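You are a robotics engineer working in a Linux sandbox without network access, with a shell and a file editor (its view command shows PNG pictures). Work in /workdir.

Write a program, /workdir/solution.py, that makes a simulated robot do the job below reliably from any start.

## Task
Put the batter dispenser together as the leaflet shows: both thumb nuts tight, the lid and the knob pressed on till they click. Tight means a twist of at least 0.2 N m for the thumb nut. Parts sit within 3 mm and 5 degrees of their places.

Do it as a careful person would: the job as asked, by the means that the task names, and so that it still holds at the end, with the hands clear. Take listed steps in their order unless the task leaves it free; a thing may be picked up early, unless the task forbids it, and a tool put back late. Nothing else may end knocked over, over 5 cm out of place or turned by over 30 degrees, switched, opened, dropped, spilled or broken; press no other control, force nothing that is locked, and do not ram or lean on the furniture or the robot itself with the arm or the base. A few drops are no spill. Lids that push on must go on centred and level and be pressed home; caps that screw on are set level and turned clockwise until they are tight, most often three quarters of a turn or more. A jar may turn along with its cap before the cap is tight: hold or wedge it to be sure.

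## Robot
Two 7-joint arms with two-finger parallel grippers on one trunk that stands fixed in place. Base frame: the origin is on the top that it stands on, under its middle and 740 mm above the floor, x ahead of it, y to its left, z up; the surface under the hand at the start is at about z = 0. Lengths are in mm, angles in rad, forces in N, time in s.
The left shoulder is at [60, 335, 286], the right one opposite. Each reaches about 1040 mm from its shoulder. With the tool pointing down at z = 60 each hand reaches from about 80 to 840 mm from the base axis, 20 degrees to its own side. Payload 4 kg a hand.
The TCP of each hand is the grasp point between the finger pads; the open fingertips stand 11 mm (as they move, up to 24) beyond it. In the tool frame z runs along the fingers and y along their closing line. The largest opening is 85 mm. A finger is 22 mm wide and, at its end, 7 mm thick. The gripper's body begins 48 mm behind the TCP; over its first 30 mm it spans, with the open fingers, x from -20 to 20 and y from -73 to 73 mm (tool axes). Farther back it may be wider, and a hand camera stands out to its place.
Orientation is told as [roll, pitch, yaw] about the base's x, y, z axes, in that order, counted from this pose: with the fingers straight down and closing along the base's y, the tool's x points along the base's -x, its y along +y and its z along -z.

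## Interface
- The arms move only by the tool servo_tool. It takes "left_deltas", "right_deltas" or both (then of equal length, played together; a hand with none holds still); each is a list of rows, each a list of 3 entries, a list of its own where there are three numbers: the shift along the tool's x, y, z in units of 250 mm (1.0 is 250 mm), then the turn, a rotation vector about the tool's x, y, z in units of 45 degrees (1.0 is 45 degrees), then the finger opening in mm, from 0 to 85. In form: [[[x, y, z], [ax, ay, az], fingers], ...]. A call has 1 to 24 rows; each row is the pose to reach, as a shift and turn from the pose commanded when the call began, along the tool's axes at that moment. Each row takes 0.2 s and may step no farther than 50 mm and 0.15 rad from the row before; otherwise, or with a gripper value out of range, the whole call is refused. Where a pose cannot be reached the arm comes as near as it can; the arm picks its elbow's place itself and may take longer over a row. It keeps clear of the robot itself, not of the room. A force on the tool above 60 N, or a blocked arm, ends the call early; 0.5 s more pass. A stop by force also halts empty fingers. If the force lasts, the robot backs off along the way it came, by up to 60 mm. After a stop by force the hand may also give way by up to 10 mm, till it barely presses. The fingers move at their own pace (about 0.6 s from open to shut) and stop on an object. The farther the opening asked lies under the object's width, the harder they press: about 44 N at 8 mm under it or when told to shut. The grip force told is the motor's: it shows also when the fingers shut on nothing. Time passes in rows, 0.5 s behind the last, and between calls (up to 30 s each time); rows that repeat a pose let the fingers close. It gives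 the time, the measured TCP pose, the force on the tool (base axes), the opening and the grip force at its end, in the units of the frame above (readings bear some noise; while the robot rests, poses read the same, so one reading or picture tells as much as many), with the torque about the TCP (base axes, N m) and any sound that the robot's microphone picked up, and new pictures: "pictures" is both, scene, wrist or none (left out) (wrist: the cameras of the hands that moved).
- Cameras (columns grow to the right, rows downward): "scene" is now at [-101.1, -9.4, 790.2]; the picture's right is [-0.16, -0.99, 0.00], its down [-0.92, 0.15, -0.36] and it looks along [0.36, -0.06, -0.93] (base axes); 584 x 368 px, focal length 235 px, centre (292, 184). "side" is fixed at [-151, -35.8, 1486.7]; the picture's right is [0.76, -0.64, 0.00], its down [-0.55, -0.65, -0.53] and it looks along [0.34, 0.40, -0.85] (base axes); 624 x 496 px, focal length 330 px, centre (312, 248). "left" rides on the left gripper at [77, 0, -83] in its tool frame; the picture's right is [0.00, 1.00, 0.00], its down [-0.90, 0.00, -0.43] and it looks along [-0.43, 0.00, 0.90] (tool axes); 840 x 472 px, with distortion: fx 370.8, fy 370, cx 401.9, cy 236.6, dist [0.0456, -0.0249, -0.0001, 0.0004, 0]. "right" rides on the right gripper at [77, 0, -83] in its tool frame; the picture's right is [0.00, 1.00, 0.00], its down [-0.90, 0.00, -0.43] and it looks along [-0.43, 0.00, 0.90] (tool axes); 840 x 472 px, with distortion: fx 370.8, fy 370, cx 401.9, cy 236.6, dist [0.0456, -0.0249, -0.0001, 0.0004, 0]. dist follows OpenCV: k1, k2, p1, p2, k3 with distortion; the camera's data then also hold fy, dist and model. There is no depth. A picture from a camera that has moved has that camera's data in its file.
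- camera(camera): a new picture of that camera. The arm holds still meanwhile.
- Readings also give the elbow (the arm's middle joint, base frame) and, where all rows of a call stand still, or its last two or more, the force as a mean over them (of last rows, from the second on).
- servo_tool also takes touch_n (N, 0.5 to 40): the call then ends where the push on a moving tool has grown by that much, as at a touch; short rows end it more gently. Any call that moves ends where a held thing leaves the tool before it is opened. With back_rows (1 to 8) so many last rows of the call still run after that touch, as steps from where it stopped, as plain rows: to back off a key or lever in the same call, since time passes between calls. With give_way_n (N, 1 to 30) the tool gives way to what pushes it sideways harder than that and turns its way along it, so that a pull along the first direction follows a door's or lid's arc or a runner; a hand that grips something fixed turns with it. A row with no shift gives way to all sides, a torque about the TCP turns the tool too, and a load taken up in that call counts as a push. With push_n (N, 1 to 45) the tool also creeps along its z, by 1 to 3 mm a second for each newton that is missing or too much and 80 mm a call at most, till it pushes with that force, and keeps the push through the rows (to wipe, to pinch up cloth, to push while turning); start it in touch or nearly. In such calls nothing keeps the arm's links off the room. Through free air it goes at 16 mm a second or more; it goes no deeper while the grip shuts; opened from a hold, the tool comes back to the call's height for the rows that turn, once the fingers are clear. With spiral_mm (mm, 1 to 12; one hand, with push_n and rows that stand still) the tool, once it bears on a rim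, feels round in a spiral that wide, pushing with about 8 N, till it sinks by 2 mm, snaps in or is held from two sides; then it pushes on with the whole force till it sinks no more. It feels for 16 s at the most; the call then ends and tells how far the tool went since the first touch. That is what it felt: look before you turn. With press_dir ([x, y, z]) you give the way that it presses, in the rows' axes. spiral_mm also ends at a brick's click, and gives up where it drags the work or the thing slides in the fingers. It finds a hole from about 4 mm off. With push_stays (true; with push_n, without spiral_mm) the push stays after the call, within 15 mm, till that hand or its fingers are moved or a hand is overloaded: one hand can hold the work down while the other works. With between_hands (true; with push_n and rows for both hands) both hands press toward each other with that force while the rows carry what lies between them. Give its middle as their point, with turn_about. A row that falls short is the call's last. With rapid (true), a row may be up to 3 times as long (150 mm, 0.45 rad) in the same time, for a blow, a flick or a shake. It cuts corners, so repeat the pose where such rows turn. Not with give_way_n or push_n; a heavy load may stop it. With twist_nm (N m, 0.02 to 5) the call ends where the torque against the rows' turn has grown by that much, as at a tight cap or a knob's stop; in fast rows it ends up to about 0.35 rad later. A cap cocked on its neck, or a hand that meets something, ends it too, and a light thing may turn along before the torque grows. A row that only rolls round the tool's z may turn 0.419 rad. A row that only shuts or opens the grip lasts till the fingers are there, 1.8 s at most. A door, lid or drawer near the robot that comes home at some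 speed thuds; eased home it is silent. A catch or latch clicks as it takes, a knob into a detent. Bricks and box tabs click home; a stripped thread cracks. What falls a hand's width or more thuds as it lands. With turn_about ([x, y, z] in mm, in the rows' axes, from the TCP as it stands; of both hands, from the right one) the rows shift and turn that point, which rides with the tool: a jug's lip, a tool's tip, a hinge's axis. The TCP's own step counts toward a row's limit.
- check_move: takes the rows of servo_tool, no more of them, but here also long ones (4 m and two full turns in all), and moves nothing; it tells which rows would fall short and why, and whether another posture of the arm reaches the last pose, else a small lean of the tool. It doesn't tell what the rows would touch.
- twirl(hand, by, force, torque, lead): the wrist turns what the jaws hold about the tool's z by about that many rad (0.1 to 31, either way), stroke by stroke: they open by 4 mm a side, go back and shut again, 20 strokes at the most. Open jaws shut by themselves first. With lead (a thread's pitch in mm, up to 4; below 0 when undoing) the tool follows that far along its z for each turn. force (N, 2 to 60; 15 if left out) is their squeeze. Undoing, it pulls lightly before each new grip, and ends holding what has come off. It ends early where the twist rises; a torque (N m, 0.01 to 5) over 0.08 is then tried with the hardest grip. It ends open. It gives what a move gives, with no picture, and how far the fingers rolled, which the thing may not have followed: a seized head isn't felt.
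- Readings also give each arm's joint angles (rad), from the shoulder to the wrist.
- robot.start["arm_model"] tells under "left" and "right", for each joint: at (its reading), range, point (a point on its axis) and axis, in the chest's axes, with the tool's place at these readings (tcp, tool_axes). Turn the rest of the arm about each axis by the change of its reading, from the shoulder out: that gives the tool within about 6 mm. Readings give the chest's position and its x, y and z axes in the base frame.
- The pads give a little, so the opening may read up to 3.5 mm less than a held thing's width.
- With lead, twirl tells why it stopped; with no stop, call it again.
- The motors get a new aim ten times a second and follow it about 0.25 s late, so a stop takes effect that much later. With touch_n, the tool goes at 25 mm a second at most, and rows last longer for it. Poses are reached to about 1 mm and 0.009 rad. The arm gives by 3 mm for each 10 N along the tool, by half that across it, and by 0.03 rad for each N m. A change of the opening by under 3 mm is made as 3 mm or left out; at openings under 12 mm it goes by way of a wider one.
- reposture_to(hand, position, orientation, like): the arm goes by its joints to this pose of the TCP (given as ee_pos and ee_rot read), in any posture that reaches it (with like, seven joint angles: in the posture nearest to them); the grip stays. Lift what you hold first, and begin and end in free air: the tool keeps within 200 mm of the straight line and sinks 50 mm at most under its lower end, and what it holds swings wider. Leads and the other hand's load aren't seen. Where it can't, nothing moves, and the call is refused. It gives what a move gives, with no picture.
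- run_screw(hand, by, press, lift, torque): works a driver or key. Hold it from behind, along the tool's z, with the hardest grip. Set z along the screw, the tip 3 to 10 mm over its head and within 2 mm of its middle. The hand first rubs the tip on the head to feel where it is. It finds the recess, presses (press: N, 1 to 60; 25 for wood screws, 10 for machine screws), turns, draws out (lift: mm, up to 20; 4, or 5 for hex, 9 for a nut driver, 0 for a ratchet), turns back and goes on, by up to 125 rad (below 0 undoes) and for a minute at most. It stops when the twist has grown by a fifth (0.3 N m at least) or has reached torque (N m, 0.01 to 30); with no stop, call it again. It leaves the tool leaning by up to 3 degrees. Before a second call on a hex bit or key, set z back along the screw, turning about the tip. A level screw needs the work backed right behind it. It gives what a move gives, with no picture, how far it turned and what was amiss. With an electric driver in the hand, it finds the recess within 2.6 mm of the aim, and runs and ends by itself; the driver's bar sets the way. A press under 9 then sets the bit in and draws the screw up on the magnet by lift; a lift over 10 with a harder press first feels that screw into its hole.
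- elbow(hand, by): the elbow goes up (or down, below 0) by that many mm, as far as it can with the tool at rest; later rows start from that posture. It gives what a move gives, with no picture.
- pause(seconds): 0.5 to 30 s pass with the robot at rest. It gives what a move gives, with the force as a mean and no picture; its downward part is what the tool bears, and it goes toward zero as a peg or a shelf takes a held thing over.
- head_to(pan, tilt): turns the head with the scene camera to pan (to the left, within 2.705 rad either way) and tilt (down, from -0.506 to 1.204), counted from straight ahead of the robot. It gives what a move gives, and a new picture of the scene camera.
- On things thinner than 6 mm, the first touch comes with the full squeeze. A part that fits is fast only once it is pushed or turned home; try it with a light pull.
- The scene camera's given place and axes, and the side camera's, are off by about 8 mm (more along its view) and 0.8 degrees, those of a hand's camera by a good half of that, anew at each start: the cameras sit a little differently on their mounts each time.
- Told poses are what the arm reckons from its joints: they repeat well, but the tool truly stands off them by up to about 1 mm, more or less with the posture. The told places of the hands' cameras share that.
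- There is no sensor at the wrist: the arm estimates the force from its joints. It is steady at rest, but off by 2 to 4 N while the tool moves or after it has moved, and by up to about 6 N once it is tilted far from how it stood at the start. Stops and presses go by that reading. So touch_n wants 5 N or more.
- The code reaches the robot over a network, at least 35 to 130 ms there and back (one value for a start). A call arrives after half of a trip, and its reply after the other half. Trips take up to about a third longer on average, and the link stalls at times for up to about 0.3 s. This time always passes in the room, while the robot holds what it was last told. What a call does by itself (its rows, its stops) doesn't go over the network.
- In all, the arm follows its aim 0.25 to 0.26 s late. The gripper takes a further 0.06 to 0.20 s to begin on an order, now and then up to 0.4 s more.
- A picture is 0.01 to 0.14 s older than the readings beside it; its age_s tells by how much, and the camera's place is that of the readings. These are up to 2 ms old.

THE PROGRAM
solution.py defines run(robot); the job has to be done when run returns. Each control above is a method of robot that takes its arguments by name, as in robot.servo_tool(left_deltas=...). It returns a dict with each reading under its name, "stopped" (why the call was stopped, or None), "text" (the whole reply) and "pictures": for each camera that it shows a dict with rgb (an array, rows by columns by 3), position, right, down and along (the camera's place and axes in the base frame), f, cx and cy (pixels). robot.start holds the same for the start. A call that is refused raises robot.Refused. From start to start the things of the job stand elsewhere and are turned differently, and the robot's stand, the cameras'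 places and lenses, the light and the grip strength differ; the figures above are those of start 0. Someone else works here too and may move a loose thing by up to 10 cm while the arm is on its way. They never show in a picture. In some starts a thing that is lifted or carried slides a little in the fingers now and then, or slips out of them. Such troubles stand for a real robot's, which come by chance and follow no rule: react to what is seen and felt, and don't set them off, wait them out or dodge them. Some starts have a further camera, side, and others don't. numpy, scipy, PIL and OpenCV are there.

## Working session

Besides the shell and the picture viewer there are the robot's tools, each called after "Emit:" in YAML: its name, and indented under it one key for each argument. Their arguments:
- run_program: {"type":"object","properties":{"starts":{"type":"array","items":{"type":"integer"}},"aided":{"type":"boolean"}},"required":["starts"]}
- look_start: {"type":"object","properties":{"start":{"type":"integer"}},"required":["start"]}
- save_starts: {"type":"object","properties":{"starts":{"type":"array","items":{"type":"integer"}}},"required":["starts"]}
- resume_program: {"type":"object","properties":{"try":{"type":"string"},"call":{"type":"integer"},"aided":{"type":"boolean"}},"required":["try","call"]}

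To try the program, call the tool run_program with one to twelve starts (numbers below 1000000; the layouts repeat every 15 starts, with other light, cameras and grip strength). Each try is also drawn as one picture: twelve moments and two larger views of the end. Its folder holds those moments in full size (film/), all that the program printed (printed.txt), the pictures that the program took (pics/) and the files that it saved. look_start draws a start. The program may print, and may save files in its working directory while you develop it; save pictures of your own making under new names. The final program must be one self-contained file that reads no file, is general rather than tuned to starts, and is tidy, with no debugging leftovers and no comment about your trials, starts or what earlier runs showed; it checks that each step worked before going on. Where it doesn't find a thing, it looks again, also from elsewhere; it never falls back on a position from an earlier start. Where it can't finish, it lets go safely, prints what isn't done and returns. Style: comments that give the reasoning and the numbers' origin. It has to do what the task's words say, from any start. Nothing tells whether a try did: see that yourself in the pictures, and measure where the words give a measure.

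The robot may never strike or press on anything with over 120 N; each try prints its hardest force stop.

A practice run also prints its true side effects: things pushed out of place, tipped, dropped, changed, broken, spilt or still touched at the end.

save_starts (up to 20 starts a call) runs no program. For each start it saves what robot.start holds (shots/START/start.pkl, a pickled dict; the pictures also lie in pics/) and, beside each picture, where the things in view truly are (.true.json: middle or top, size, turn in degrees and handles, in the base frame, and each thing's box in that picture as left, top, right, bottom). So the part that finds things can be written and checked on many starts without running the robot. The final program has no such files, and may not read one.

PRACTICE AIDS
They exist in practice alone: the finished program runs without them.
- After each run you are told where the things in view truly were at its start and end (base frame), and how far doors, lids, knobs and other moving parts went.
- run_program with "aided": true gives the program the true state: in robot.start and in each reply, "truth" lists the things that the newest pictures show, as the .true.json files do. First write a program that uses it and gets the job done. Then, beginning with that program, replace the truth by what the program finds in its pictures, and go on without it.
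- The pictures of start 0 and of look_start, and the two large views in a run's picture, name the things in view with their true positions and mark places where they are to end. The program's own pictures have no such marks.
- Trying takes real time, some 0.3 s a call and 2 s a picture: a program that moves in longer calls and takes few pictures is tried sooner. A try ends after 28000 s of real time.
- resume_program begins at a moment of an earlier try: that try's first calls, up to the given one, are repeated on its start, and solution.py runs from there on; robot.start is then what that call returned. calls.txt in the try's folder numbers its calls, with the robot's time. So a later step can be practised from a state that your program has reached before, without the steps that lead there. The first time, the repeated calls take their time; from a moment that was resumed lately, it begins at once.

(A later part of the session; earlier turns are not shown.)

```bash
cd /workdir && cat src/45_plan.py src/50_bench.py
```

```text
# ---------------------------------------------------------------- planning

LEANS = (0.0, 0.09, 0.2, 0.35, 0.55, 0.8, 1.03, 2.1, 2.35, 2.6)


class Grip(NamedTuple):
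    """How a part is taken. The fingers close along the y axis of one of the places."""
    tips: float  # height of the fingertips over the part's bottom
    width: float  # between the pads
    opening: float  # on the way in
    ask: float = 0.0  # opening asked for to hold it; only soft parts get less than a full squeeze
    places: tuple = (Pose(),)
    leans: tuple = LEANS  # rad between the tool and the place's z axis


GRIPS = {
    "tray": Grip(6, 57, 72, places=(Pose(), at(-25), at(25))),
    "grid": Grip(15.5, 18.8, 33, places=(at(43), at(-43))),
    "bridge": Grip(-4, 54, 70, places=(Pose(), at(z=5))),
    "nut": Grip(5, 25.5, 40),
    "nozzle": Grip(41, 28, 44),
    # The ring is taken by its wall, so that it stays round, and with just a corner of the
    # finger, 4.5 mm deep: the rubber would cling to the finger's whole width.
    "ring": Grip(0, 6.6, 20, leans=(0.0,),
                 places=tuple(Pose((-7.9 * side, y, 9.3), about_y(0.55 * side))
                              for side in (1, -1) for y in (17.5, -17.5))),
    "hopper": Grip(80, 5.3, 24, places=(at(y=41.6), at(y=-41.6))),
    "strainer": Grip(13, 18.7, 34),
    "rod": Grip(112, 7.3, 28),
    "spring": Grip(14, 14.7, 30, ask=11),
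    "lid": Grip(14, 29.7, 46),
    "knob": Grip(12, 27.3, 42),
}
RELEASE = 9.0  # mm by which the fingers open to let go
FAR = 40.0  # clearances beyond this are all alike
TABLE = Thing("table", Pose(), Shape(Box(3000, 3000, -50, 0)))


class Plan(NamedTuple):
    """Who takes a part and how: the tool's pose in the part's frame, once that frame is turned
    about its own axis by spin."""
    arm: Arm
    hold: Pose
    spin: float


def holds_on(grip, lean, bites):
    """The tool's poses on a part at this lean to either side, the preferred ones first.

    The fingertips reach a bite (mm) past the place's axis, and keep above the grip's height.
    """
    holds = []
    for place in grip.places:
        for bite in bites:
            for axes in [tool_axes(0, sign * lean) for sign in ((1, -1) if lean else (1,))]:
                contact = UP * (grip.tips + 11 * abs(np.sin(lean)) + 8 * abs(np.cos(lean)))
                back = finger_reach(grip.width) - bite
                holds.append(place * Pose(contact - back * axes[:, 2], axes))
    return holds


def limb(start, end, radius):
    return Round(radius, -radius, np.linalg.norm(end - start) + radius, place=toward(start, end))


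def room(arm, joints, things, gap=None):
    """The clearance (mm) at these joint angles: as the hand is, or empty and open by gap."""
    if joints is None:
        return -np.inf
    elbow, wrist, tool = arm.links(joints)
    # Points with the berth that each needs: the hand's body is known less well than the fingers,
    # and the arm's links are 50 mm thick.
    groups = [(tool.outer(finger_shape(round(gap or arm.gap)).skin(7)), 0),
              (tool.outer(HAND_BODY.skin(16)), 8),
              (np.linspace(elbow, wrist, 10), 60),
              (np.linspace(elbow, (elbow + arm.shoulder) / 2, 6), 60)]
    if arm.load and not gap:
        groups.append(((tool * arm.carry).outer(arm.load.shape.skin(8)), 0))
    points = np.vstack([group for group, _ in groups])
    berth = np.concatenate([np.full(len(group), extra) for group, extra in groups])
    if (points[:, 2] - berth).min() < -1:
        return -np.inf
    least = FAR
    for thing in things:
        near = np.linalg.norm(points - thing.middle, axis=1) < thing.shape.radius + berth + least
        if near.any():
            # The robot's own parts are only roughly measured, so room to them counts half.
            weight = 0.5 if thing.name == "robot" else 1.0
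            least = min(least, weight * (thing.distance(points[near]) - berth[near]).min())
    return least


def best_turn(arm, name, pose, hold, gap, things, lift, least=1.0):
    """The turn of the part's frame that leaves the hand most room to come down on it by lift.

    Returns a score, which is below zero if no turn leaves the least room (mm), and the turn.
    """
    best = (-1.0, 0.0)
    for spin in np.arange(0, 2 * np.pi, np.pi if name in OBLONG else np.pi / 12):
        tool = pose * at(yaw=spin) * hold
        joints = arm.posture(tool)
        if joints is None or tool.R[2, 2] > -0.45:
            continue
        # A wrist in mid range and a bent elbow leave freedom for looking and correcting.
        ease = 3 - 0.5 * abs(joints[6]) - 3 * ramp(joints[3], 0.7, 0.3)
        clear = 20.0
        for height in np.linspace(0, lift, 5):
            clear = min(clear, room(arm, arm.posture(tool.raised(height)), things, gap))
            if clear < least or clear - least + ease < best[0]:
                break
        else:
            best = (clear - least + ease, spin)
    return best


def way_is_clear(arm, start, end, things, margin):
    """Whether the arm keeps this margin while its joints go evenly from start to end."""
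    steps = np.linspace(start, end, int(np.abs(end - start).max() / 0.07) + 3)[1:]
    # Every fourth step first, as that finds most obstacles sooner.
    steps = np.vstack([steps[first::4] for first in (2, 0, 1, 3)])
    return all(room(arm, joints, things) >= margin for joints in steps)


def lifted(arm, tool, height, draw):
    """The tool brought up to this height, and drawn toward a spot well ahead of the shoulder:
    by the share draw, or as far as it takes to be in reach."""
    tool = tool.raised(max(0, height - tool.p[2]))
    ahead = arm.station(-0.3, 420, tool.p[2])
    for share in np.linspace(draw, 1, 16):
        pose = tool.shifted(share * (ahead.p - tool.p))
        if arm.posture(pose) is not None:
            return pose
    return ahead


def route(arm, goal, things, lowest):
    """Joint angles that lead to the goal: up, across by the lowest clear way, and down."""
    ends = ((arm.tool, arm.joints), (goal, arm.posture(goal)))
    rooms = [room(arm, joints, things) for _, joints in ends]

    @lru_cache(maxsize=None)
    def stop_over(end, draw, height, margin):
        """The joint angles of a stop over that end; None unless it is reached with room."""
        tool, joints = ends[end]
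        top = arm.posture(lifted(arm, tool, height, draw))
        if (room(arm, top, things + [TABLE]) >= margin
                and way_is_clear(arm, joints, top, things, min(margin, rooms[end]) - 3)):
            return top

    def cost(way):
        # A load may slide down by 15 mm, so twice that margin is worth a higher way.
        margin, (draw_up, up), (draw_over, over) = way
        return {30: 0, 15: 200, 5: 900}[margin] + 1.1 * up + over + 250 * (draw_up + draw_over)

    stops = [list(product((0, 0.3, 1), np.arange(max(lowest, z), max(520, z + 1), 25)))
             for z in (arm.tool.p[2], goal.p[2])]
    ways = product((30, 15, 5), *stops) if ends[1][1] is not None else ()
    for margin, first, last in sorted(ways, key=cost):
        up = stop_over(0, *first, margin)
        over = None if up is None else stop_over(1, *last, margin)
        if over is not None and way_is_clear(arm, up, over, things + [TABLE], margin):
            return [up, over, ends[1][1]]
    raise Trouble(f"no clear way for the {arm.side} arm")


# ---------------------------------------------------------------- the robot at its table

# Till the things on the table are known, all the room up to the leaflet's height is taken.
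UNKNOWN = Thing("unknown", Pose(), Shape(Box(3000, 3000, 0, 290)))
BODY = Thing("robot", Pose(), TRUNK)
SURVEY_HEIGHT = 370.0
NEAR = 220.0  # moves shorter than this stay within what the hand camera has just shown
ROD_X = 45.0  # where the rod stands along its block
# Things whose edges are crisp and whose heights are sure, to measure the cameras by.
LANDMARKS = ("stand", "block", "hopper", "lid", "bridge", "strainer", "tray", "grid", "ring")


class Bench:
    """Both arms, what is known to stand on the table, and the ways of getting about and looking."""

    def __init__(self, robot):
        self.robot = robot
        self.arms = [Arm(robot, "left"), Arm(robot, "right")]
        self.things = [UNKNOWN]
        self.table = None
        self.busy = None  # the arm that is out of its parking place
        self.tuned = []  # the arms whose cameras have been measured closely

    def others(self, *skipped):
        """All things but these and what is being carried."""
        skipped += tuple(arm.load for arm in self.arms)
        return [thing for thing in self.things if thing not in skipped]

    def own_parts(self, arm):
        """The robot's parts that the arm has to keep off, given that the other arm is parked."""
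        other = self.arms[1 - self.arms.index(arm)]
        elbow, wrist, tool = other.links(other.posture(self.parking(other)))
        limbs = Shape(limb(other.shoulder, elbow, 55), limb(elbow, wrist, 55),
                      limb(wrist, tool.p, 80))
        return [BODY, Thing("robot", Pose(), limbs)]

    def obstacles(self, arm, *skipped):
        return self.others(*skipped) + self.own_parts(arm)

    @staticmethod
    def parking(arm):
        return arm.station(1.3, 390, 380)

    def use(self, arm):
        """Only one arm is over the table at a time."""
        if self.busy not in (None, arm):
            self.travel(self.busy, self.parking(self.busy))
        self.busy = arm

    def travel(self, arm, goal):
        """Cross the table. A load is carried low, so that it can't fall far; an empty hand keeps
        over all loose things, since someone may have moved them."""
        lowest = 0.0
        if not arm.load and apart(arm.tool, goal) > NEAR:
            lowest = max([0] + [thing.top for thing in self.others() if thing.loose]) + 50
        arm.follow(route(arm, goal, self.obstacles(arm), lowest))

    def approach(self, arm, goal):
        """Get to where a short straight move to the goal is free."""
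        start, end, things = arm.joints, arm.posture(goal), self.obstacles(arm)
        if end is None:
            raise Trouble(f"the {arm.side} arm can't reach")
        margin = min(22 if arm.load else 12, room(arm, start, things), room(arm, end, things)) - 2
        if not (apart(arm.tool, goal) < NEAR and np.abs(end - start).max() < 0.8
                and way_is_clear(arm, start, end, things, margin)):
            self.travel(arm, goal)

    def look(self, arm, tool):
        self.approach(arm, tool)
        return arm.view_from(tool)

    def outlook(self, arm, tool, thing):
        """The share of the thing's edges that the hand camera would have from this pose."""
        camera = tool * CAMERA
        points, _ = thing.shape.edges(thing.pose.inner(camera.p), thing.shape.radius / 3)
        points = thing.pose.outer(points)
        x, y, z = camera.inner(points).T
        shown = (np.abs(x) < z) & (np.abs(y) < 0.57 * z)
        blinds = self.others() + [Thing("fingers", tool, finger_shape(round(arm.gap)))]
        blinds += [arm.load.placed(tool * arm.carry)] if arm.load else []
        return in_sight(camera.p, points[shown], blinds).sum() / len(points)

    def open_up(self):
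        """Lift both hands over the leaflet's height and park them, which clears the head's view."""
        for arm in self.arms:
            arm.line_to(arm.tool.raised(max(0, SURVEY_HEIGHT - arm.tool.p[2])))
        for arm in sorted(self.arms, key=lambda arm: -arm.tool.p[1] * arm.mirror):
            self.travel(arm, self.parking(arm))
        self.table = table_outline(View(self.robot.head_to(pan=0.0, tilt=1.2)["pictures"]["scene"]))

    def survey(self, area, twist=0.0):
        """Hand-camera views from above that show each spot of the area at least twice.

        twist (rad) turns all the stations, so that a second survey looks from elsewhere.
        """
        cells = grid_of(*[np.arange(low, high, 30.0)
                          for low, high in zip(area.min(0), area.max(0))], [0.0])
        cells = cells[(inside(area, cells) > 0) & (inside(self.table, cells) > 0)]
        options = []
        for arm in self.arms:
            obstacles = self.obstacles(arm)
            for swing in np.arange(-1.9, 1.4, 0.3) + twist:
                for radius, lean in ((300, 0.3), (450, 0), (540, 0.3), (700, 0.7)):
                    tool = arm.station(swing, radius, SURVEY_HEIGHT + 30 * lean, lean)
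                    if room(arm, arm.posture(tool), obstacles) > 25:
                        options.append((arm, swing, tool, self.coverage(tool, cells)))
        wanted, chosen = np.full(len(cells), 2), []
        while options:
            gains = [wanted[covered].sum() for *_, covered in options]
            if max(gains) < min(20, len(cells) / 4):
                break
            chosen.append(options.pop(np.argmax(gains)))
            wanted = np.maximum(wanted - chosen[-1][3], 0)
        views = []
        for arm, _, tool, _ in sorted(chosen, key=lambda c: (c[0] is not self.busy, c[0].side, -c[1])):
            self.use(arm)
            views.append(self.look(arm, tool))
        return views

    def coverage(self, tool, cells):
        """Which cells the hand camera has from this pose: near, and above the fingers' image."""
        camera = tool * CAMERA
        x, y, z = camera.inner(cells).T
        covered = ((np.abs(x) < 0.9 * z) & (y > -0.52 * z) & (y < 0.15 * z)
                   & (np.linalg.norm(cells - camera.p, axis=1) < 620))
        blinds = [thing for thing in self.things if thing.name == "leaflet"]
        covered[covered] = in_sight(camera.p, cells[covered], blinds + [BODY])
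        return covered

    def named(self, name):
        return [thing for thing in self.things if thing.name == name]

    def discover(self, name, views, area):
        """Add the named thing, as the views show it in area, to the known ones."""
        others = self.others(UNKNOWN)
        if name == "rod":
            # It is too thin to show from above, but stands in the block, at one end or the other.
            rods = [Thing(name, block.pose * at(x)) for block in self.named("block")
                    for x in (ROD_X, -ROD_X)]
            thing = if_sure([(judge(rod, views, others, 8), rod) for rod in rods])
        else:
            rest = at(z=14 if name == "bridge" else 0)
            thing = if_sure(find(Thing(name), [rest], views, self.table, area, others))
        if not thing:
            return None
        self.things.append(thing)
        if name == "bridge":
            self.things.insert(0, Thing("rest", thing.pose.raised(-14)))
        for block in self.named("block") if name == "rod" else ():
            if block.pose.inner(thing.pose.p)[0] < 0:
                block.pose = block.pose * at(yaw=np.pi)
        return thing

    def take_stock(self):
        """Find everything. Large things come first: what they cover is left out for the rest."""
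        missing = ["stand", "leaflet", "block", "hopper", "lid", "bridge", "strainer", "tray",
                   "grid", "nozzle", "ring", "knob", "nut", "nut", "rod", "spring"]
        views = []
        for twist in (0.0, 0.15, 0.07):
            views += self.survey(self.table, twist)
            missing = [name for name in missing if not self.discover(name, views, self.table)]
            known = [thing for thing in self.things if thing is not UNKNOWN]
            calibrate(self.arms, [thing for thing in known if thing.name in LANDMARKS], views,
                      known, (8, 8, 6, 6, 4, 4, 3, 2, 2))
            for thing in known:
                if thing.name not in LANDMARKS + ("rest",):
                    judge(thing, views, self.others(thing, UNKNOWN), 6)
            if not missing:
                break
        if "leaflet" in missing or "stand" in missing:
            raise Trouble(f"not found: {', '.join(missing)}")
        self.things.remove(UNKNOWN)

    def tune_camera(self, arm):
        """Find the camera's mount closely, from pictures of the stand with the hand rolled round.

        The arm's own errors hardly change over such small moves, so all disagreement is the mount's.
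        """
        stand, views = self.named("stand")[0], []
        obstacles = self.obstacles(arm)
        way = heading(stand.pose.p - arm.shoulder) + np.pi
        top = max(thing.top for thing in self.things if apart(thing.pose, stand.pose) < 100)
        self.use(arm)
        for roll, across, rise in ((-2.3, 0, 0), (-0.8, 70, 0), (-0.8, -70, 100),
                                   (0.8, 70, 100), (0.8, -70, 0), (2.3, 0, 0)):
            middle = stand.pose.p + about_z(way + roll) @ (0, across, top + 70 + rise)
            tools = [Pose(middle + UP * extra, tool_axes(way + roll)) for extra in (0, 50, 100)]
            tools = [tool for tool in tools if room(arm, arm.posture(tool), obstacles) > 20]
            views += [self.look(arm, tool) for tool in tools[:1]]
        calibrate([arm], [thing for thing in self.things if thing.name in LANDMARKS], views,
                  self.things, (6, 6, 4, 4, 3, 3, 2, 2, 2))
        self.tuned.append(arm)
```

```bash
cd /workdir && cat src/55_hands.py src/70_run.py
```

```text
# ---------------------------------------------------------------- handling loose parts

TOUCH = 7.0  # N: safely above the 4 N by which the force reading errs in motion
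GUARD = 12.0  # N: ends a move on which nothing should be met
# Level tops on which a dropped part can come to lie: their length, width and height.
FLOORS = {"stand": (208, 128, 15.7), "grid": (100, 48, 14), "bridge": (200, 54, 8),
          "block": (140, 60, 30), "lid": (90, 90, 11), "leaflet": (420, 193, 3)}


class Handler(Bench):
    """Picks parts up, puts them down and finds them again."""

    def __init__(self, robot):
        super().__init__(robot)
        self.lost = {}  # where each part that went missing was last known

    def plan(self, part, goal, rise, most_lean=np.pi):
        """The best way to carry the part to goal, coming down on that by rise; None if none."""
        grip, best = GRIPS[part.name], (-np.inf, None)
        # A part that lies on its side leaves the fingers less depth.
        bites = (8,) if part.pose.tilt < 0.2 else (8, 3, -2)
        for lean in (lean for lean in grip.leans if lean <= most_lean):
            for arm in self.arms:
                things = self.obstacles(arm, part)
                for rank, hold in enumerate(holds_on(grip, lean, bites)):
                    take, spin = best_turn(arm, part.name, part.pose, hold, grip.opening, things, 70)
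                    if take < 0:
                        continue
                    put, _ = best_turn(arm, part.name, goal, hold, grip.width + RELEASE, things, rise)
                    # Room at the part counts most, as the neighbours' places are less sure.
                    score = (min(take, 12) + 0.3 * (take + put) - 14 * lean - 0.5 * rank
                             + 2 * (arm is self.busy))
                    if put >= 0 and score > best[0]:
                        best = (score, Plan(arm, hold, spin))
            if best[0] > 22 - 14 * lean:
                break
        return best[1]

    def facing(self, arm, goal, rise, least):
        """The turn about its own axis with which the load is best set down at goal; None if
        none leaves the hand the least room."""
        gap = GRIPS[arm.load.name].width + RELEASE
        score, spin = best_turn(arm, arm.load.name, goal, arm.carry.inverse(), gap,
                                self.obstacles(arm), rise, least)
        return at(yaw=spin) if score >= 0 else None

    def free_spots(self, part, rest=Pose()):
        """Bare spots on the table, those on the way from the part to the stand first."""
        stand = self.named("stand")[0]
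        spots = grid_of(*[np.arange(low, high, 25.0)
                          for low, high in zip(self.table.min(0), self.table.max(0))], [5.0])
        berth = np.hypot(*rest.outer(part.shape.corners)[:, :2].T).max() + 30
        free = inside(self.table, spots) > berth + 20
        for thing in self.others(part) + [BODY]:
            free &= thing.distance(spots) > berth
        spots = [at(x, y, 0, part.pose.yaw) * rest for x, y, _ in spots[free]]
        return sorted(spots, key=lambda spot: 2 * apart(spot, stand.pose) + apart(spot, part.pose))

    def forget(self, thing):
        self.lost[thing.name] = thing.middle
        self.things.remove(thing)

    def confirm(self, part, views, reach):
        """Fit a part that is taken to lie within reach (mm) of its known pose."""
        twin, spin = copy(part), 0 if is_round(part.name, part.pose) else reach / 100
        if fit_either(twin, views, self.others(part), (reach, reach, 0.7, 0, 0, spin),
                      np.array([1, 1, 1, 0.03, 0.03, 0.02]) * max(reach, 6)) < SURE:
            self.forget(part)
            raise Trouble(f"the {part.name} isn't where it was")
        part.pose = twin.pose

    def check_load(self, arm, view):
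        """Measure how the part sits in the fingers. One that slides sinks and swivels on the pads."""
        pads = Pose(arm.tool.outer((0, 0, finger_reach(arm.gap) - 8)), about_z(arm.tool.yaw))
        twin = copy(arm.load)
        swivel = 0.0 if twin.name == "spring" else 0.2  # its slanting coils would feign one
        if fit_either(twin, [view], [], (0.3, 0.2, 1, 0.003, 0.005, 0.004),
                      (1.5, 0.4, 18, 0.01, swivel, 0.01), pads) < 0.3:
            raise Trouble(f"the {twin.name} doesn't sit in the fingers as it should")
        arm.load.pose = twin.pose
        arm.hold(arm.load)

    def look_round(self, arm, tool, thing):
        """Views of the thing from either side of the pose, past the fingers and their load.
        Two sides also tell the height of what they show."""
        obstacles, views = self.obstacles(arm), []
        nearer = 1 if tool.inner(arm.tool.p)[1] > 0 else -1
        for side in (nearer, -nearer):
            best = (0.0, tool)
            for back, across, rise in grid_of((-20, 15, 50), (45, 75, 105), (0, 35, 70)):
                pose = tool.shifted(about_z(tool.yaw) @ (back, side * across, rise))
                # Near views measure best.
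                worth = self.outlook(arm, pose, thing) * (1 - (rise + across) / 350)
                if worth > best[0] and room(arm, arm.posture(pose), obstacles) > (22 if arm.load else 10):
                    best = (worth, pose)
            views.append(self.look(arm, best[1]))
            if arm.load:
                self.check_load(arm, views[-1])
        return views

    def take(self, part, plan):
        """Close the fingers on the part, after a last look that it is still there."""
        arm, grip = plan.arm, GRIPS[part.name]
        part.pose = part.pose * at(yaw=plan.spin)

        def tool_at(height):
            return (part.pose * plan.hold).raised(height)

        # From this height over its grip the fingers pass over the part.
        hover = max(part.top + 15 - tool_at(0).outer((0, 0, 24))[2], 35)
        self.use(arm)
        arm.jaws(grip.opening)
        before, views = part.pose, self.look_round(arm, tool_at(hover + 30), part)
        self.confirm(part, views, 8)
        if np.linalg.norm(part.pose.p - before.p) > 10 or abs(part.pose.tilt - before.tilt) > 0.1:
            raise Trouble(f"the {part.name} lies otherwise than planned for")
        views.append(self.look(arm, tool_at(hover)))
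        if fit(copy(part), views[-1:], self.others(part), (1, 1, 1, 0, 0, 0)) < 0.3:
            raise Trouble(f"the {part.name} has just been moved")
        self.confirm(part, views, 1.5)
        arm.settle_at(tool_at(hover), within=1.0)
        arm.settle_at(tool_at(0), step=5, touch_n=GUARD)
        arm.jaws(grip.ask)
        if not (grip.ask or grip.width) - 3 < arm.gap < grip.width + 3 or arm.squeeze < 1:
            raise Trouble(f"the fingers missed the {part.name}")
        # The fingers have drawn the part into their middle and squared it up.
        part.pose = arm.tool * plan.hold.inverse()
        arm.hold(part)

    def rise_clear(self, arm):
        """Go straight up till the fingers and their load are over whatever stands round them."""
        low = min([arm.tool.outer((0, 0, 24))[2] - 8] + ([arm.load.bottom] if arm.load else []))
        column = np.linspace(arm.tool.p * (1, 1, 0), arm.tool.p, 30)
        top = max([0] + [thing.top for thing in self.others()
                         if thing.name != "leaflet" and thing.distance(column).min() < 45])
        arm.line_to(arm.tool.raised(max(top + 15 - low, 32 - low, 10)), step=8)

    def low_way(self, arm):
        """Stops that take the load close over the table to a spot nearer the stand; None if none."""
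        part, stand = arm.load, self.named("stand")[0].pose
        things, own = self.others() + [TABLE], self.own_parts(arm)
        # Parts may lie so near the robot's own columns that the hand starts with little room.
        tight = min(15, room(arm, arm.joints, own) - 2)
        spots = [spot.p for spot in self.free_spots(part)[::3]
                 if apart(spot, stand) < apart(part.pose, stand) - 50]
        for rise, spot in product((0, 30, 60), spots):
            start = arm.tool.raised(rise)
            swing = heading(spot - arm.shoulder) - heading(part.pose.p - arm.shoulder)
            end = start.turned(UP * swing, part.pose.p).shifted((spot - part.pose.p) * (1, 1, 0))
            stops = [arm.posture(start), arm.posture(end)]
            if (min(room(arm, joints, things) for joints in stops) > 18
                    and way_is_clear(arm, *stops, things, 18) and way_is_clear(arm, *stops, own, tight)):
                return stops

    def carry_over(self, arm):
        """Bring the load beside the stand while it is still low, so that it can't fall far."""
        while stops := self.low_way(arm):
            arm.follow(stops)

    def let_go(self, arm):
        part, arm.load = arm.load, None
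        arm.jaws(round(GRIPS[part.name].width + RELEASE))
        self.rise_clear(arm)

    def put_down(self, arm, spots=None):
        """Stand the load on the first of the spots that leaves the hand room, or on any free one."""
        part = arm.load
        for spot in spots or self.free_spots(part):
            facing = self.facing(arm, spot, 60, 0 if spots else 8)
            if facing:
                self.travel(arm, arm.tool_for(spot.raised(60) * facing))
                arm.line_to(arm.tool_for(spot.raised(-2) * facing), step=3, touch_n=TOUCH)
                self.let_go(arm)
                part.pose = spot * facing
                return
        raise Trouble(f"no room to put the {part.name} down")

    def guesses(self, name, views, area):
        """Where in area the part may lie, any way up, on the table or on something flat."""
        others = self.others()
        found = find(Thing(name), rests_of(name), views, self.table, area, others)
        for floor in others:
            if floor.name in FLOORS:
                length, width, height = FLOORS[floor.name]
                top = floor.pose.outer(Box(length, width, 0, height).corners()[:4])
                size, common = cv2.intersectConvexConvex(np.float32(top[:, :2]), np.float32(area))
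                if size > 100:
                    rests = [rest.raised(top[0, 2]) for rest in rests_of(name)]
                    found += find(Thing(name), rests, views, self.table, common[:, 0], others, floor)
        return surest_first(found)

    def close_views(self, thing):
        """Views of the thing from close by, by the arm and from the side that can best get there."""
        options = []
        for arm in self.arms:
            obstacles, way = self.obstacles(arm), heading(thing.middle - arm.shoulder) + np.pi
            for roll, rise, lean in grid_of((0, -1.5, 1.5), (70, 140, 210, 280), (0, 0.5)):
                tool = Pose((*thing.middle[:2], thing.top), tool_axes(way + roll, lean))
                tool = Pose(tool.outer((0, 0, -rise)), tool.R)
                if room(arm, arm.posture(tool), obstacles) > 15:
                    worth = self.outlook(arm, tool, thing) * (1 - rise / 400 - lean / 4)
                    options.append((worth + 0.1 * (arm is self.busy), arm, tool))
        if not options:
            return []
        _, arm, tool = max(options, key=lambda option: option[0])
        self.use(arm)
        return self.look_round(arm, tool, thing)

    def hunt(self, name):
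        """Find a part that has been dropped or moved: near its last place, then anywhere.

        What the views from above suggest is believed only after a close look.
        """
        near, views, tried = self.lost.get(name, self.named("stand")[0].middle), [], []
        for twist, area in ((0.0, disc(near, 150)), (0.15, disc(near, 300)), (0.07, self.table),
                            (0.22, disc(near, 200))):
            views += self.survey(area, twist)
            if name in ("rod", "bridge") and self.find_with_holder(name, views, area):
                return
            looks = 3
            for sure, guess in self.guesses(name, views, area):
                if looks and sure > 0.15 and all(np.linalg.norm(guess.middle - spot) > 20 for spot in tried):
                    looks -= 1
                    tried.append(guess.middle)
                    part = if_sure(self.guesses(name, self.close_views(guess), disc(guess.middle, 25)))
                    if part:
                        return self.things.append(part)
        raise Stuck(f"the {name} isn't to be found")

    def find_with_holder(self, name, views, area):
        """Look for the rod in its block or the bridge on its rest, which may have been moved too."""
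        holders = self.named("block" if name == "rod" else "rest")
        self.things = [thing for thing in self.things if thing not in holders]
        if name == "rod" and not self.discover("block", views, area):
            self.things += holders
        found = self.discover(name, views, area)
        if name == "bridge" and not found:
            self.things += holders
        return found


def run(robot):
    job = Job(robot)
    try:
        job.open_up()
        job.take_stock()
        for step in STEPS:
            job.persevere(step)
        print("The dispenser is put together.")
    except (Trouble, Stuck, robot.Refused) as reason:
        left = ", ".join(step.part for step in STEPS[len(job.built):])
        print(f"Stopped, because {reason}. Not built in: {left}.")
    job.withdraw()
```

```bash
cd /workdir && cat src/60_job.py
```

```text
# ---------------------------------------------------------------- the job

class Step(NamedTuple):
    """One picture of the leaflet. Heights are of the part's bottom over the base's bottom."""
    part: str
    base: str  # the thing by which the part is lined up
    seat: float  # where it comes to rest
    entry: float  # where it can first touch what is built
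    slack: float = 2.0  # how far over its seat it may stand when merely set in
    x: float = 0.0
    drop: float = 0.0  # how far over its seat it is let go
    lean: float = 1.1  # the most that the tool may lean (rad)


STEPS = (
    Step("tray", "stand", 15.7, 18.5),
    Step("grid", "tray", 4, 18),
    Step("bridge", "stand", 78, 94.6),
    # A nut stands on the first turn of its thread, 7.5 mm over the bridge.
    *[Step("nut", "bridge", 8, 16.6, slack=9, x=x, lean=0.0) for x in (-STUD_X, STUD_X)],
    Step("nozzle", "bridge", -18, 8),
    # The finger inside the ring has to stop short of the spigot's tip.
    Step("ring", "nozzle", 36, 60, drop=21.5),
    Step("hopper", "nozzle", 44, 60),
    Step("strainer", "hopper", 50, 100),
    Step("rod", "hopper", 2, 78),
    Step("spring", "rod", 81.3, 144),
    # The lid and the knob stand on their catches. The lid meets the rod before the hopper.
    Step("lid", "hopper", 93, 146, slack=5),
    Step("knob", "lid", 41, 53, slack=5),
)
NUT_TWIST = 0.3  # N m: half as much again as the 0.2 that counts as tight
THREAD_PITCH = 1.25  # mm: a nut sinks 7.5 mm in six turns
# Where else to try when a part stands on the rim of its seat, in mm along the hand's x and y.
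# The closest fits leave 0.5 mm of play, and the pictures tell x less well than y.
FEELERS = ((0, 0), (0.7, 0), (-0.7, 0), (0.35, 0.6), (-0.35, -0.6), (-0.35, 0.6), (0.35, -0.6),
           (1.4, 0), (-1.4, 0), (0, 1.3), (0, -1.3), (2.2, 0), (-2.2, 0))


class Shifted(Trouble):
    """What is built doesn't stand where it did."""


class Job(Handler):
    """Builds the dispenser, one step of the leaflet after the other."""

    def __init__(self, robot):
        super().__init__(robot)
        self.built = []

    def seat_of(self, step, height=None):
        base = self.named(step.base)[0]
        return base.pose * at(step.x, 0, step.seat if height is None else height)

    def goal_of(self, step):
        """Where the hand has to bring the part."""
        return self.seat_of(step).raised(step.drop)

    def clear_height(self, step):
        """The height, counted as in the step, at which a part passes over all that is built."""
        top = max(thing.top for thing in self.built + self.named("stand"))
        return top + 25 - self.named(step.base)[0].pose.p[2]

    def in_seat(self, step, part, slack):
        """Whether the part is within the job's 3 mm and 5 degrees of its seat, or slack over it."""
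        off = self.seat_of(step).inverse() * part.pose
        askew = max(off.tilt, abs(wrap(off.yaw, np.pi)) if part.name in OBLONG else 0)
        return np.hypot(*off.p[:2]) < 3 and -3 < off.p[2] < slack and askew < np.radians(5)

    # -------- fetching

    def bring_nearer(self, part, step):
        """Move a part that no grip takes straight to its seat: stand it where one does, or, if
        it is upside down, lay it on its side first."""
        rise = self.clear_height(step) - step.seat
        for rest in rests_of(part.name):
            if rest.tilt < max(part.pose.tilt - 0.5, 0.1):
                for spot in self.free_spots(part, rest)[:60:4]:
                    start, part.pose = part.pose, spot
                    onward = rest.tilt > 0.1 or self.plan(part, self.goal_of(step), rise, 0.0)
                    part.pose = start
                    plan = onward and self.plan(part, spot, 60)
                    if plan:
                        self.take(part, plan)
                        self.rise_clear(plan.arm)
                        return self.put_down(plan.arm, spots=[spot])
        raise Trouble(f"no grip reaches the {part.name}")

    def fetch(self, step):
        """Get the step's part into a hand that can set it in."""
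        for _ in range(4):
            if not any(thing.loose for thing in self.named(step.part)):
                self.hunt(step.part)
            part = min((thing for thing in self.named(step.part) if thing.loose),
                       key=lambda thing: np.linalg.norm(thing.pose.p - self.seat_of(step).p))
            rise = self.clear_height(step) - step.seat
            plan = self.plan(part, self.goal_of(step), rise, step.lean)
            if plan:
                if plan.arm not in self.tuned:
                    self.tune_camera(plan.arm)
                return self.take(part, plan)
            self.bring_nearer(part, step)
        raise Trouble(f"no grip takes the {step.part} to its seat")

    # -------- setting in

    def sight_base(self, step, views):
        """The base's pose as these views show it. Its level place is kept for later steps."""
        base = self.named(step.base)[0]
        twin = copy(base)
        spin, tilt = 0.03 * (base.name in OBLONG), 0.02 * (base.name == "rod")
        if fit(twin, views, self.others(base), (4, 4, 0.5, tilt, tilt, spin)) < SURE:
            raise Shifted(f"the {base.name} isn't where it was")
        base.pose = Pose((*twin.pose.p[:2], base.pose.p[2]), twin.pose.R)
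        return twin.pose

    def set_in(self, step, arm):
        """Lower the held part into its seat, lined up by the pictures and checked by the depth."""
        part, clear = arm.load, self.clear_height(step)
        base = self.named(step.base)[0].pose
        # The grip was planned with room to spare, and the fingers are drawn on the thick side.
        facing = self.facing(arm, self.goal_of(step), clear - step.seat, -2)
        if not facing:
            raise Trouble(f"the hand has no room to set the {part.name} in")

        def tool_at(height, feeler=(0, 0)):
            pose = base * at(step.x, 0, height) * facing
            return arm.tool_for(pose.shifted(about_z(arm.tool.yaw) @ (*feeler, 0)))

        def has_room():
            joints = arm.posture(tool_at(step.seat + step.drop))
            return room(arm, joints, self.obstacles(arm), GRIPS[part.name].width + RELEASE) > -3

        def height():
            return base.inner(part.pose.p)[2]

        views = self.look_round(arm, tool_at(clear), self.named(step.base)[0])
        base = self.sight_base(step, views)
        if np.pi - tool_at(clear).tilt > step.lean + 0.05 or not has_room():
            raise Trouble(f"the {part.name} has swivelled in the fingers")
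        self.approach(arm, tool_at(clear))
        arm.settle_at(tool_at(clear), within=1.5)
        arm.settle_at(tool_at(step.entry + 5), within=1.5, step=5, touch_n=GUARD)
        view = arm.view_from(arm.tool)
        self.check_load(arm, view)
        base = self.sight_base(step, views + [view])
        rim, feeler, untried = step.entry, FEELERS[0], list(FEELERS[1:])
        if step.drop:
            arm.settle_at(tool_at(rim + 3))
            return arm.settle_at(tool_at(step.seat + step.drop), within=0.4)
        while True:
            arm.settle_at(tool_at(rim + 3, feeler))
            if not arm.line_to(tool_at(rim - 4, feeler), step=1.5, touch_n=TOUCH)["stopped"]:
                arm.line_to(tool_at(step.seat - 3, feeler), step=3, touch_n=TOUCH)
            if height() < step.seat + step.slack:
                return
            if height() < rim - 5:  # past one rim and on the next
                untried = [offset for offset in FEELERS if offset != feeler]
            if not untried:
                raise Trouble(f"the {part.name} doesn't go in")
            rim = height()
            arm.line_to(arm.tool.raised(3))
            self.check_load(arm, arm.view_from(arm.tool))
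            feeler = untried.pop(0)

    def tighten(self, step, arm):
        """Run the nut down its stud till the twist tells that it is tight."""
        nut, start, arm.load = arm.load, arm.tool, None
        # A call makes 2.6 turns, and six bring the nut home.
        for _ in range(4):
            arm.read(self.robot.twirl(hand=arm.side, by=31.0, force=15, torque=NUT_TWIST,
                                      lead=THREAD_PITCH))
            if arm.stopped:
                break
        tight, arm.asked = "torque asked" in (arm.stopped or ""), arm.gap
        nut.pose = self.seat_of(step, step.seat if tight else step.seat + 4)
        self.rise_clear(arm)
        arm.line_to(Pose(arm.tool.p, start.R))
        if not tight:
            raise Trouble("the nut didn't come tight")

    def press(self, arm):
        """Push the held part down, harder each time, till it clicks; catches take at 13 to 18 N."""
        for force in (20, 28, 36):
            arm.line_to(arm.tool.raised(-14), step=1.5, touch_n=force)
            if arm.clicked:
                return
        raise Trouble(f"the {arm.load.name} didn't click")

    def push_ring_home(self, step, arm):
        """Push down the ring, which tends to wedge askew, with fingers that just pass the spigot."""
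        gap = 30
        arm.jaws(gap)

        def tool_at(height, yaw):
            return Pose(self.seat_of(step, height + 8 + finger_reach(gap)).p, tool_axes(yaw))

        yaw = arm.tool.yaw
        self.approach(arm, tool_at(step.entry + 20, yaw))
        arm.line_to(tool_at(step.entry + 20, yaw))
        for _ in range(3):
            arm.settle_at(tool_at(step.entry + 4, yaw), within=0.5)
            arm.line_to(tool_at(step.seat - 2, yaw), step=2, touch_n=GUARD)
            if arm.tool.p[2] < tool_at(step.seat + 2, yaw).p[2]:
                break
            # Push on its other two sides, turning the wrist toward its mid range.
            arm.line_to(tool_at(step.entry + 4, yaw), step=8)
            yaw += np.pi / 2 * np.sign(arm.joints[6] * arm.mirror)
        arm.jaws(48)
        self.rise_clear(arm)

    def check_seated(self, step, part, arm):
        """See that the part stands in its seat, and count it as built if so."""
        seat = self.seat_of(step)
        part.pose = at(*seat.p, part.pose.yaw)
        views = self.look_round(arm, Pose(arm.tool.p + UP * 10, tool_axes(arm.tool.yaw)), part)
        self.confirm(part, views, 3)
        if not self.in_seat(step, part, 3):
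            raise Trouble(f"the {part.name} isn't seated")
        part.pose = at(*part.pose.p[:2], seat.p[2], part.pose.yaw)
        part.loose = False
        self.built.append(part)

    def do(self, step):
        if not self.busy.load:
            self.fetch(step)
        arm, part = self.busy, self.busy.load
        arm.clicked = False
        if not self.in_seat(step, part, step.slack):
            self.rise_clear(arm)
            self.carry_over(arm)
            self.set_in(step, arm)
        if part.name == "nut":
            self.tighten(step, arm)
        else:
            if part.name in ("lid", "knob"):
                self.press(arm)
            self.let_go(arm)
        if part.name == "ring":
            self.push_ring_home(step, arm)
        self.check_seated(step, part, arm)

    # -------- trouble

    def find_stand_again(self):
        """Look for the stand with all that is built on it, and see that the last part still sits."""
        members = self.named("stand") + self.built
        old, area = members[0].pose, disc(members[0].pose.p, 130)
        whole = if_sure(find(Thing("stand", shape=joined(members)), [Pose()], self.survey(area),
                             self.table, area, self.others(*members)))
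        if not whole:
            raise Trouble("the stand isn't to be found")
        # Its two ends are alike, so it is taken to have turned the least.
        motion = at(*whole.pose.p, old.yaw + wrap(whole.pose.yaw - old.yaw, np.pi)) * old.inverse()
        for thing in members:
            thing.pose = motion * thing.pose

    def recover(self, step, trouble):
        """After trouble, get the hand empty and clear, so that the step can begin anew."""
        arm, part = self.busy, self.busy.load
        if isinstance(trouble, Slipped):
            arm.load = None
            if apart(part.pose, self.seat_of(step)) < 4:
                part.pose = at(*self.seat_of(step).p, part.pose.yaw)
            else:
                self.forget(part)
        if not arm.load:
            arm.jaws(min(max(round(arm.gap + RELEASE), 30), 85))
        self.rise_clear(arm)
        if arm.load:
            self.put_down(arm)
        if isinstance(trouble, Shifted):
            self.find_stand_again()

    def persevere(self, step):
        """Do the step, beginning anew after each trouble."""
        trouble = None
        for _ in range(8):
            try:
                if trouble:
                    print(f"{step.part}: {trouble}; trying again")
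                    self.recover(step, trouble)
                return self.do(step)
            except Trouble as error:
                trouble = error
        raise trouble

    def withdraw(self):
        """Leave the work with empty hands. Where no way is found, the hand stays where it is."""
        with suppress(Trouble, self.robot.Refused):
            if self.busy and self.busy.load:
                self.recover(None, None)
        with suppress(Trouble, self.robot.Refused):
            if self.busy:
                self.travel(self.busy, self.parking(self.busy))
```

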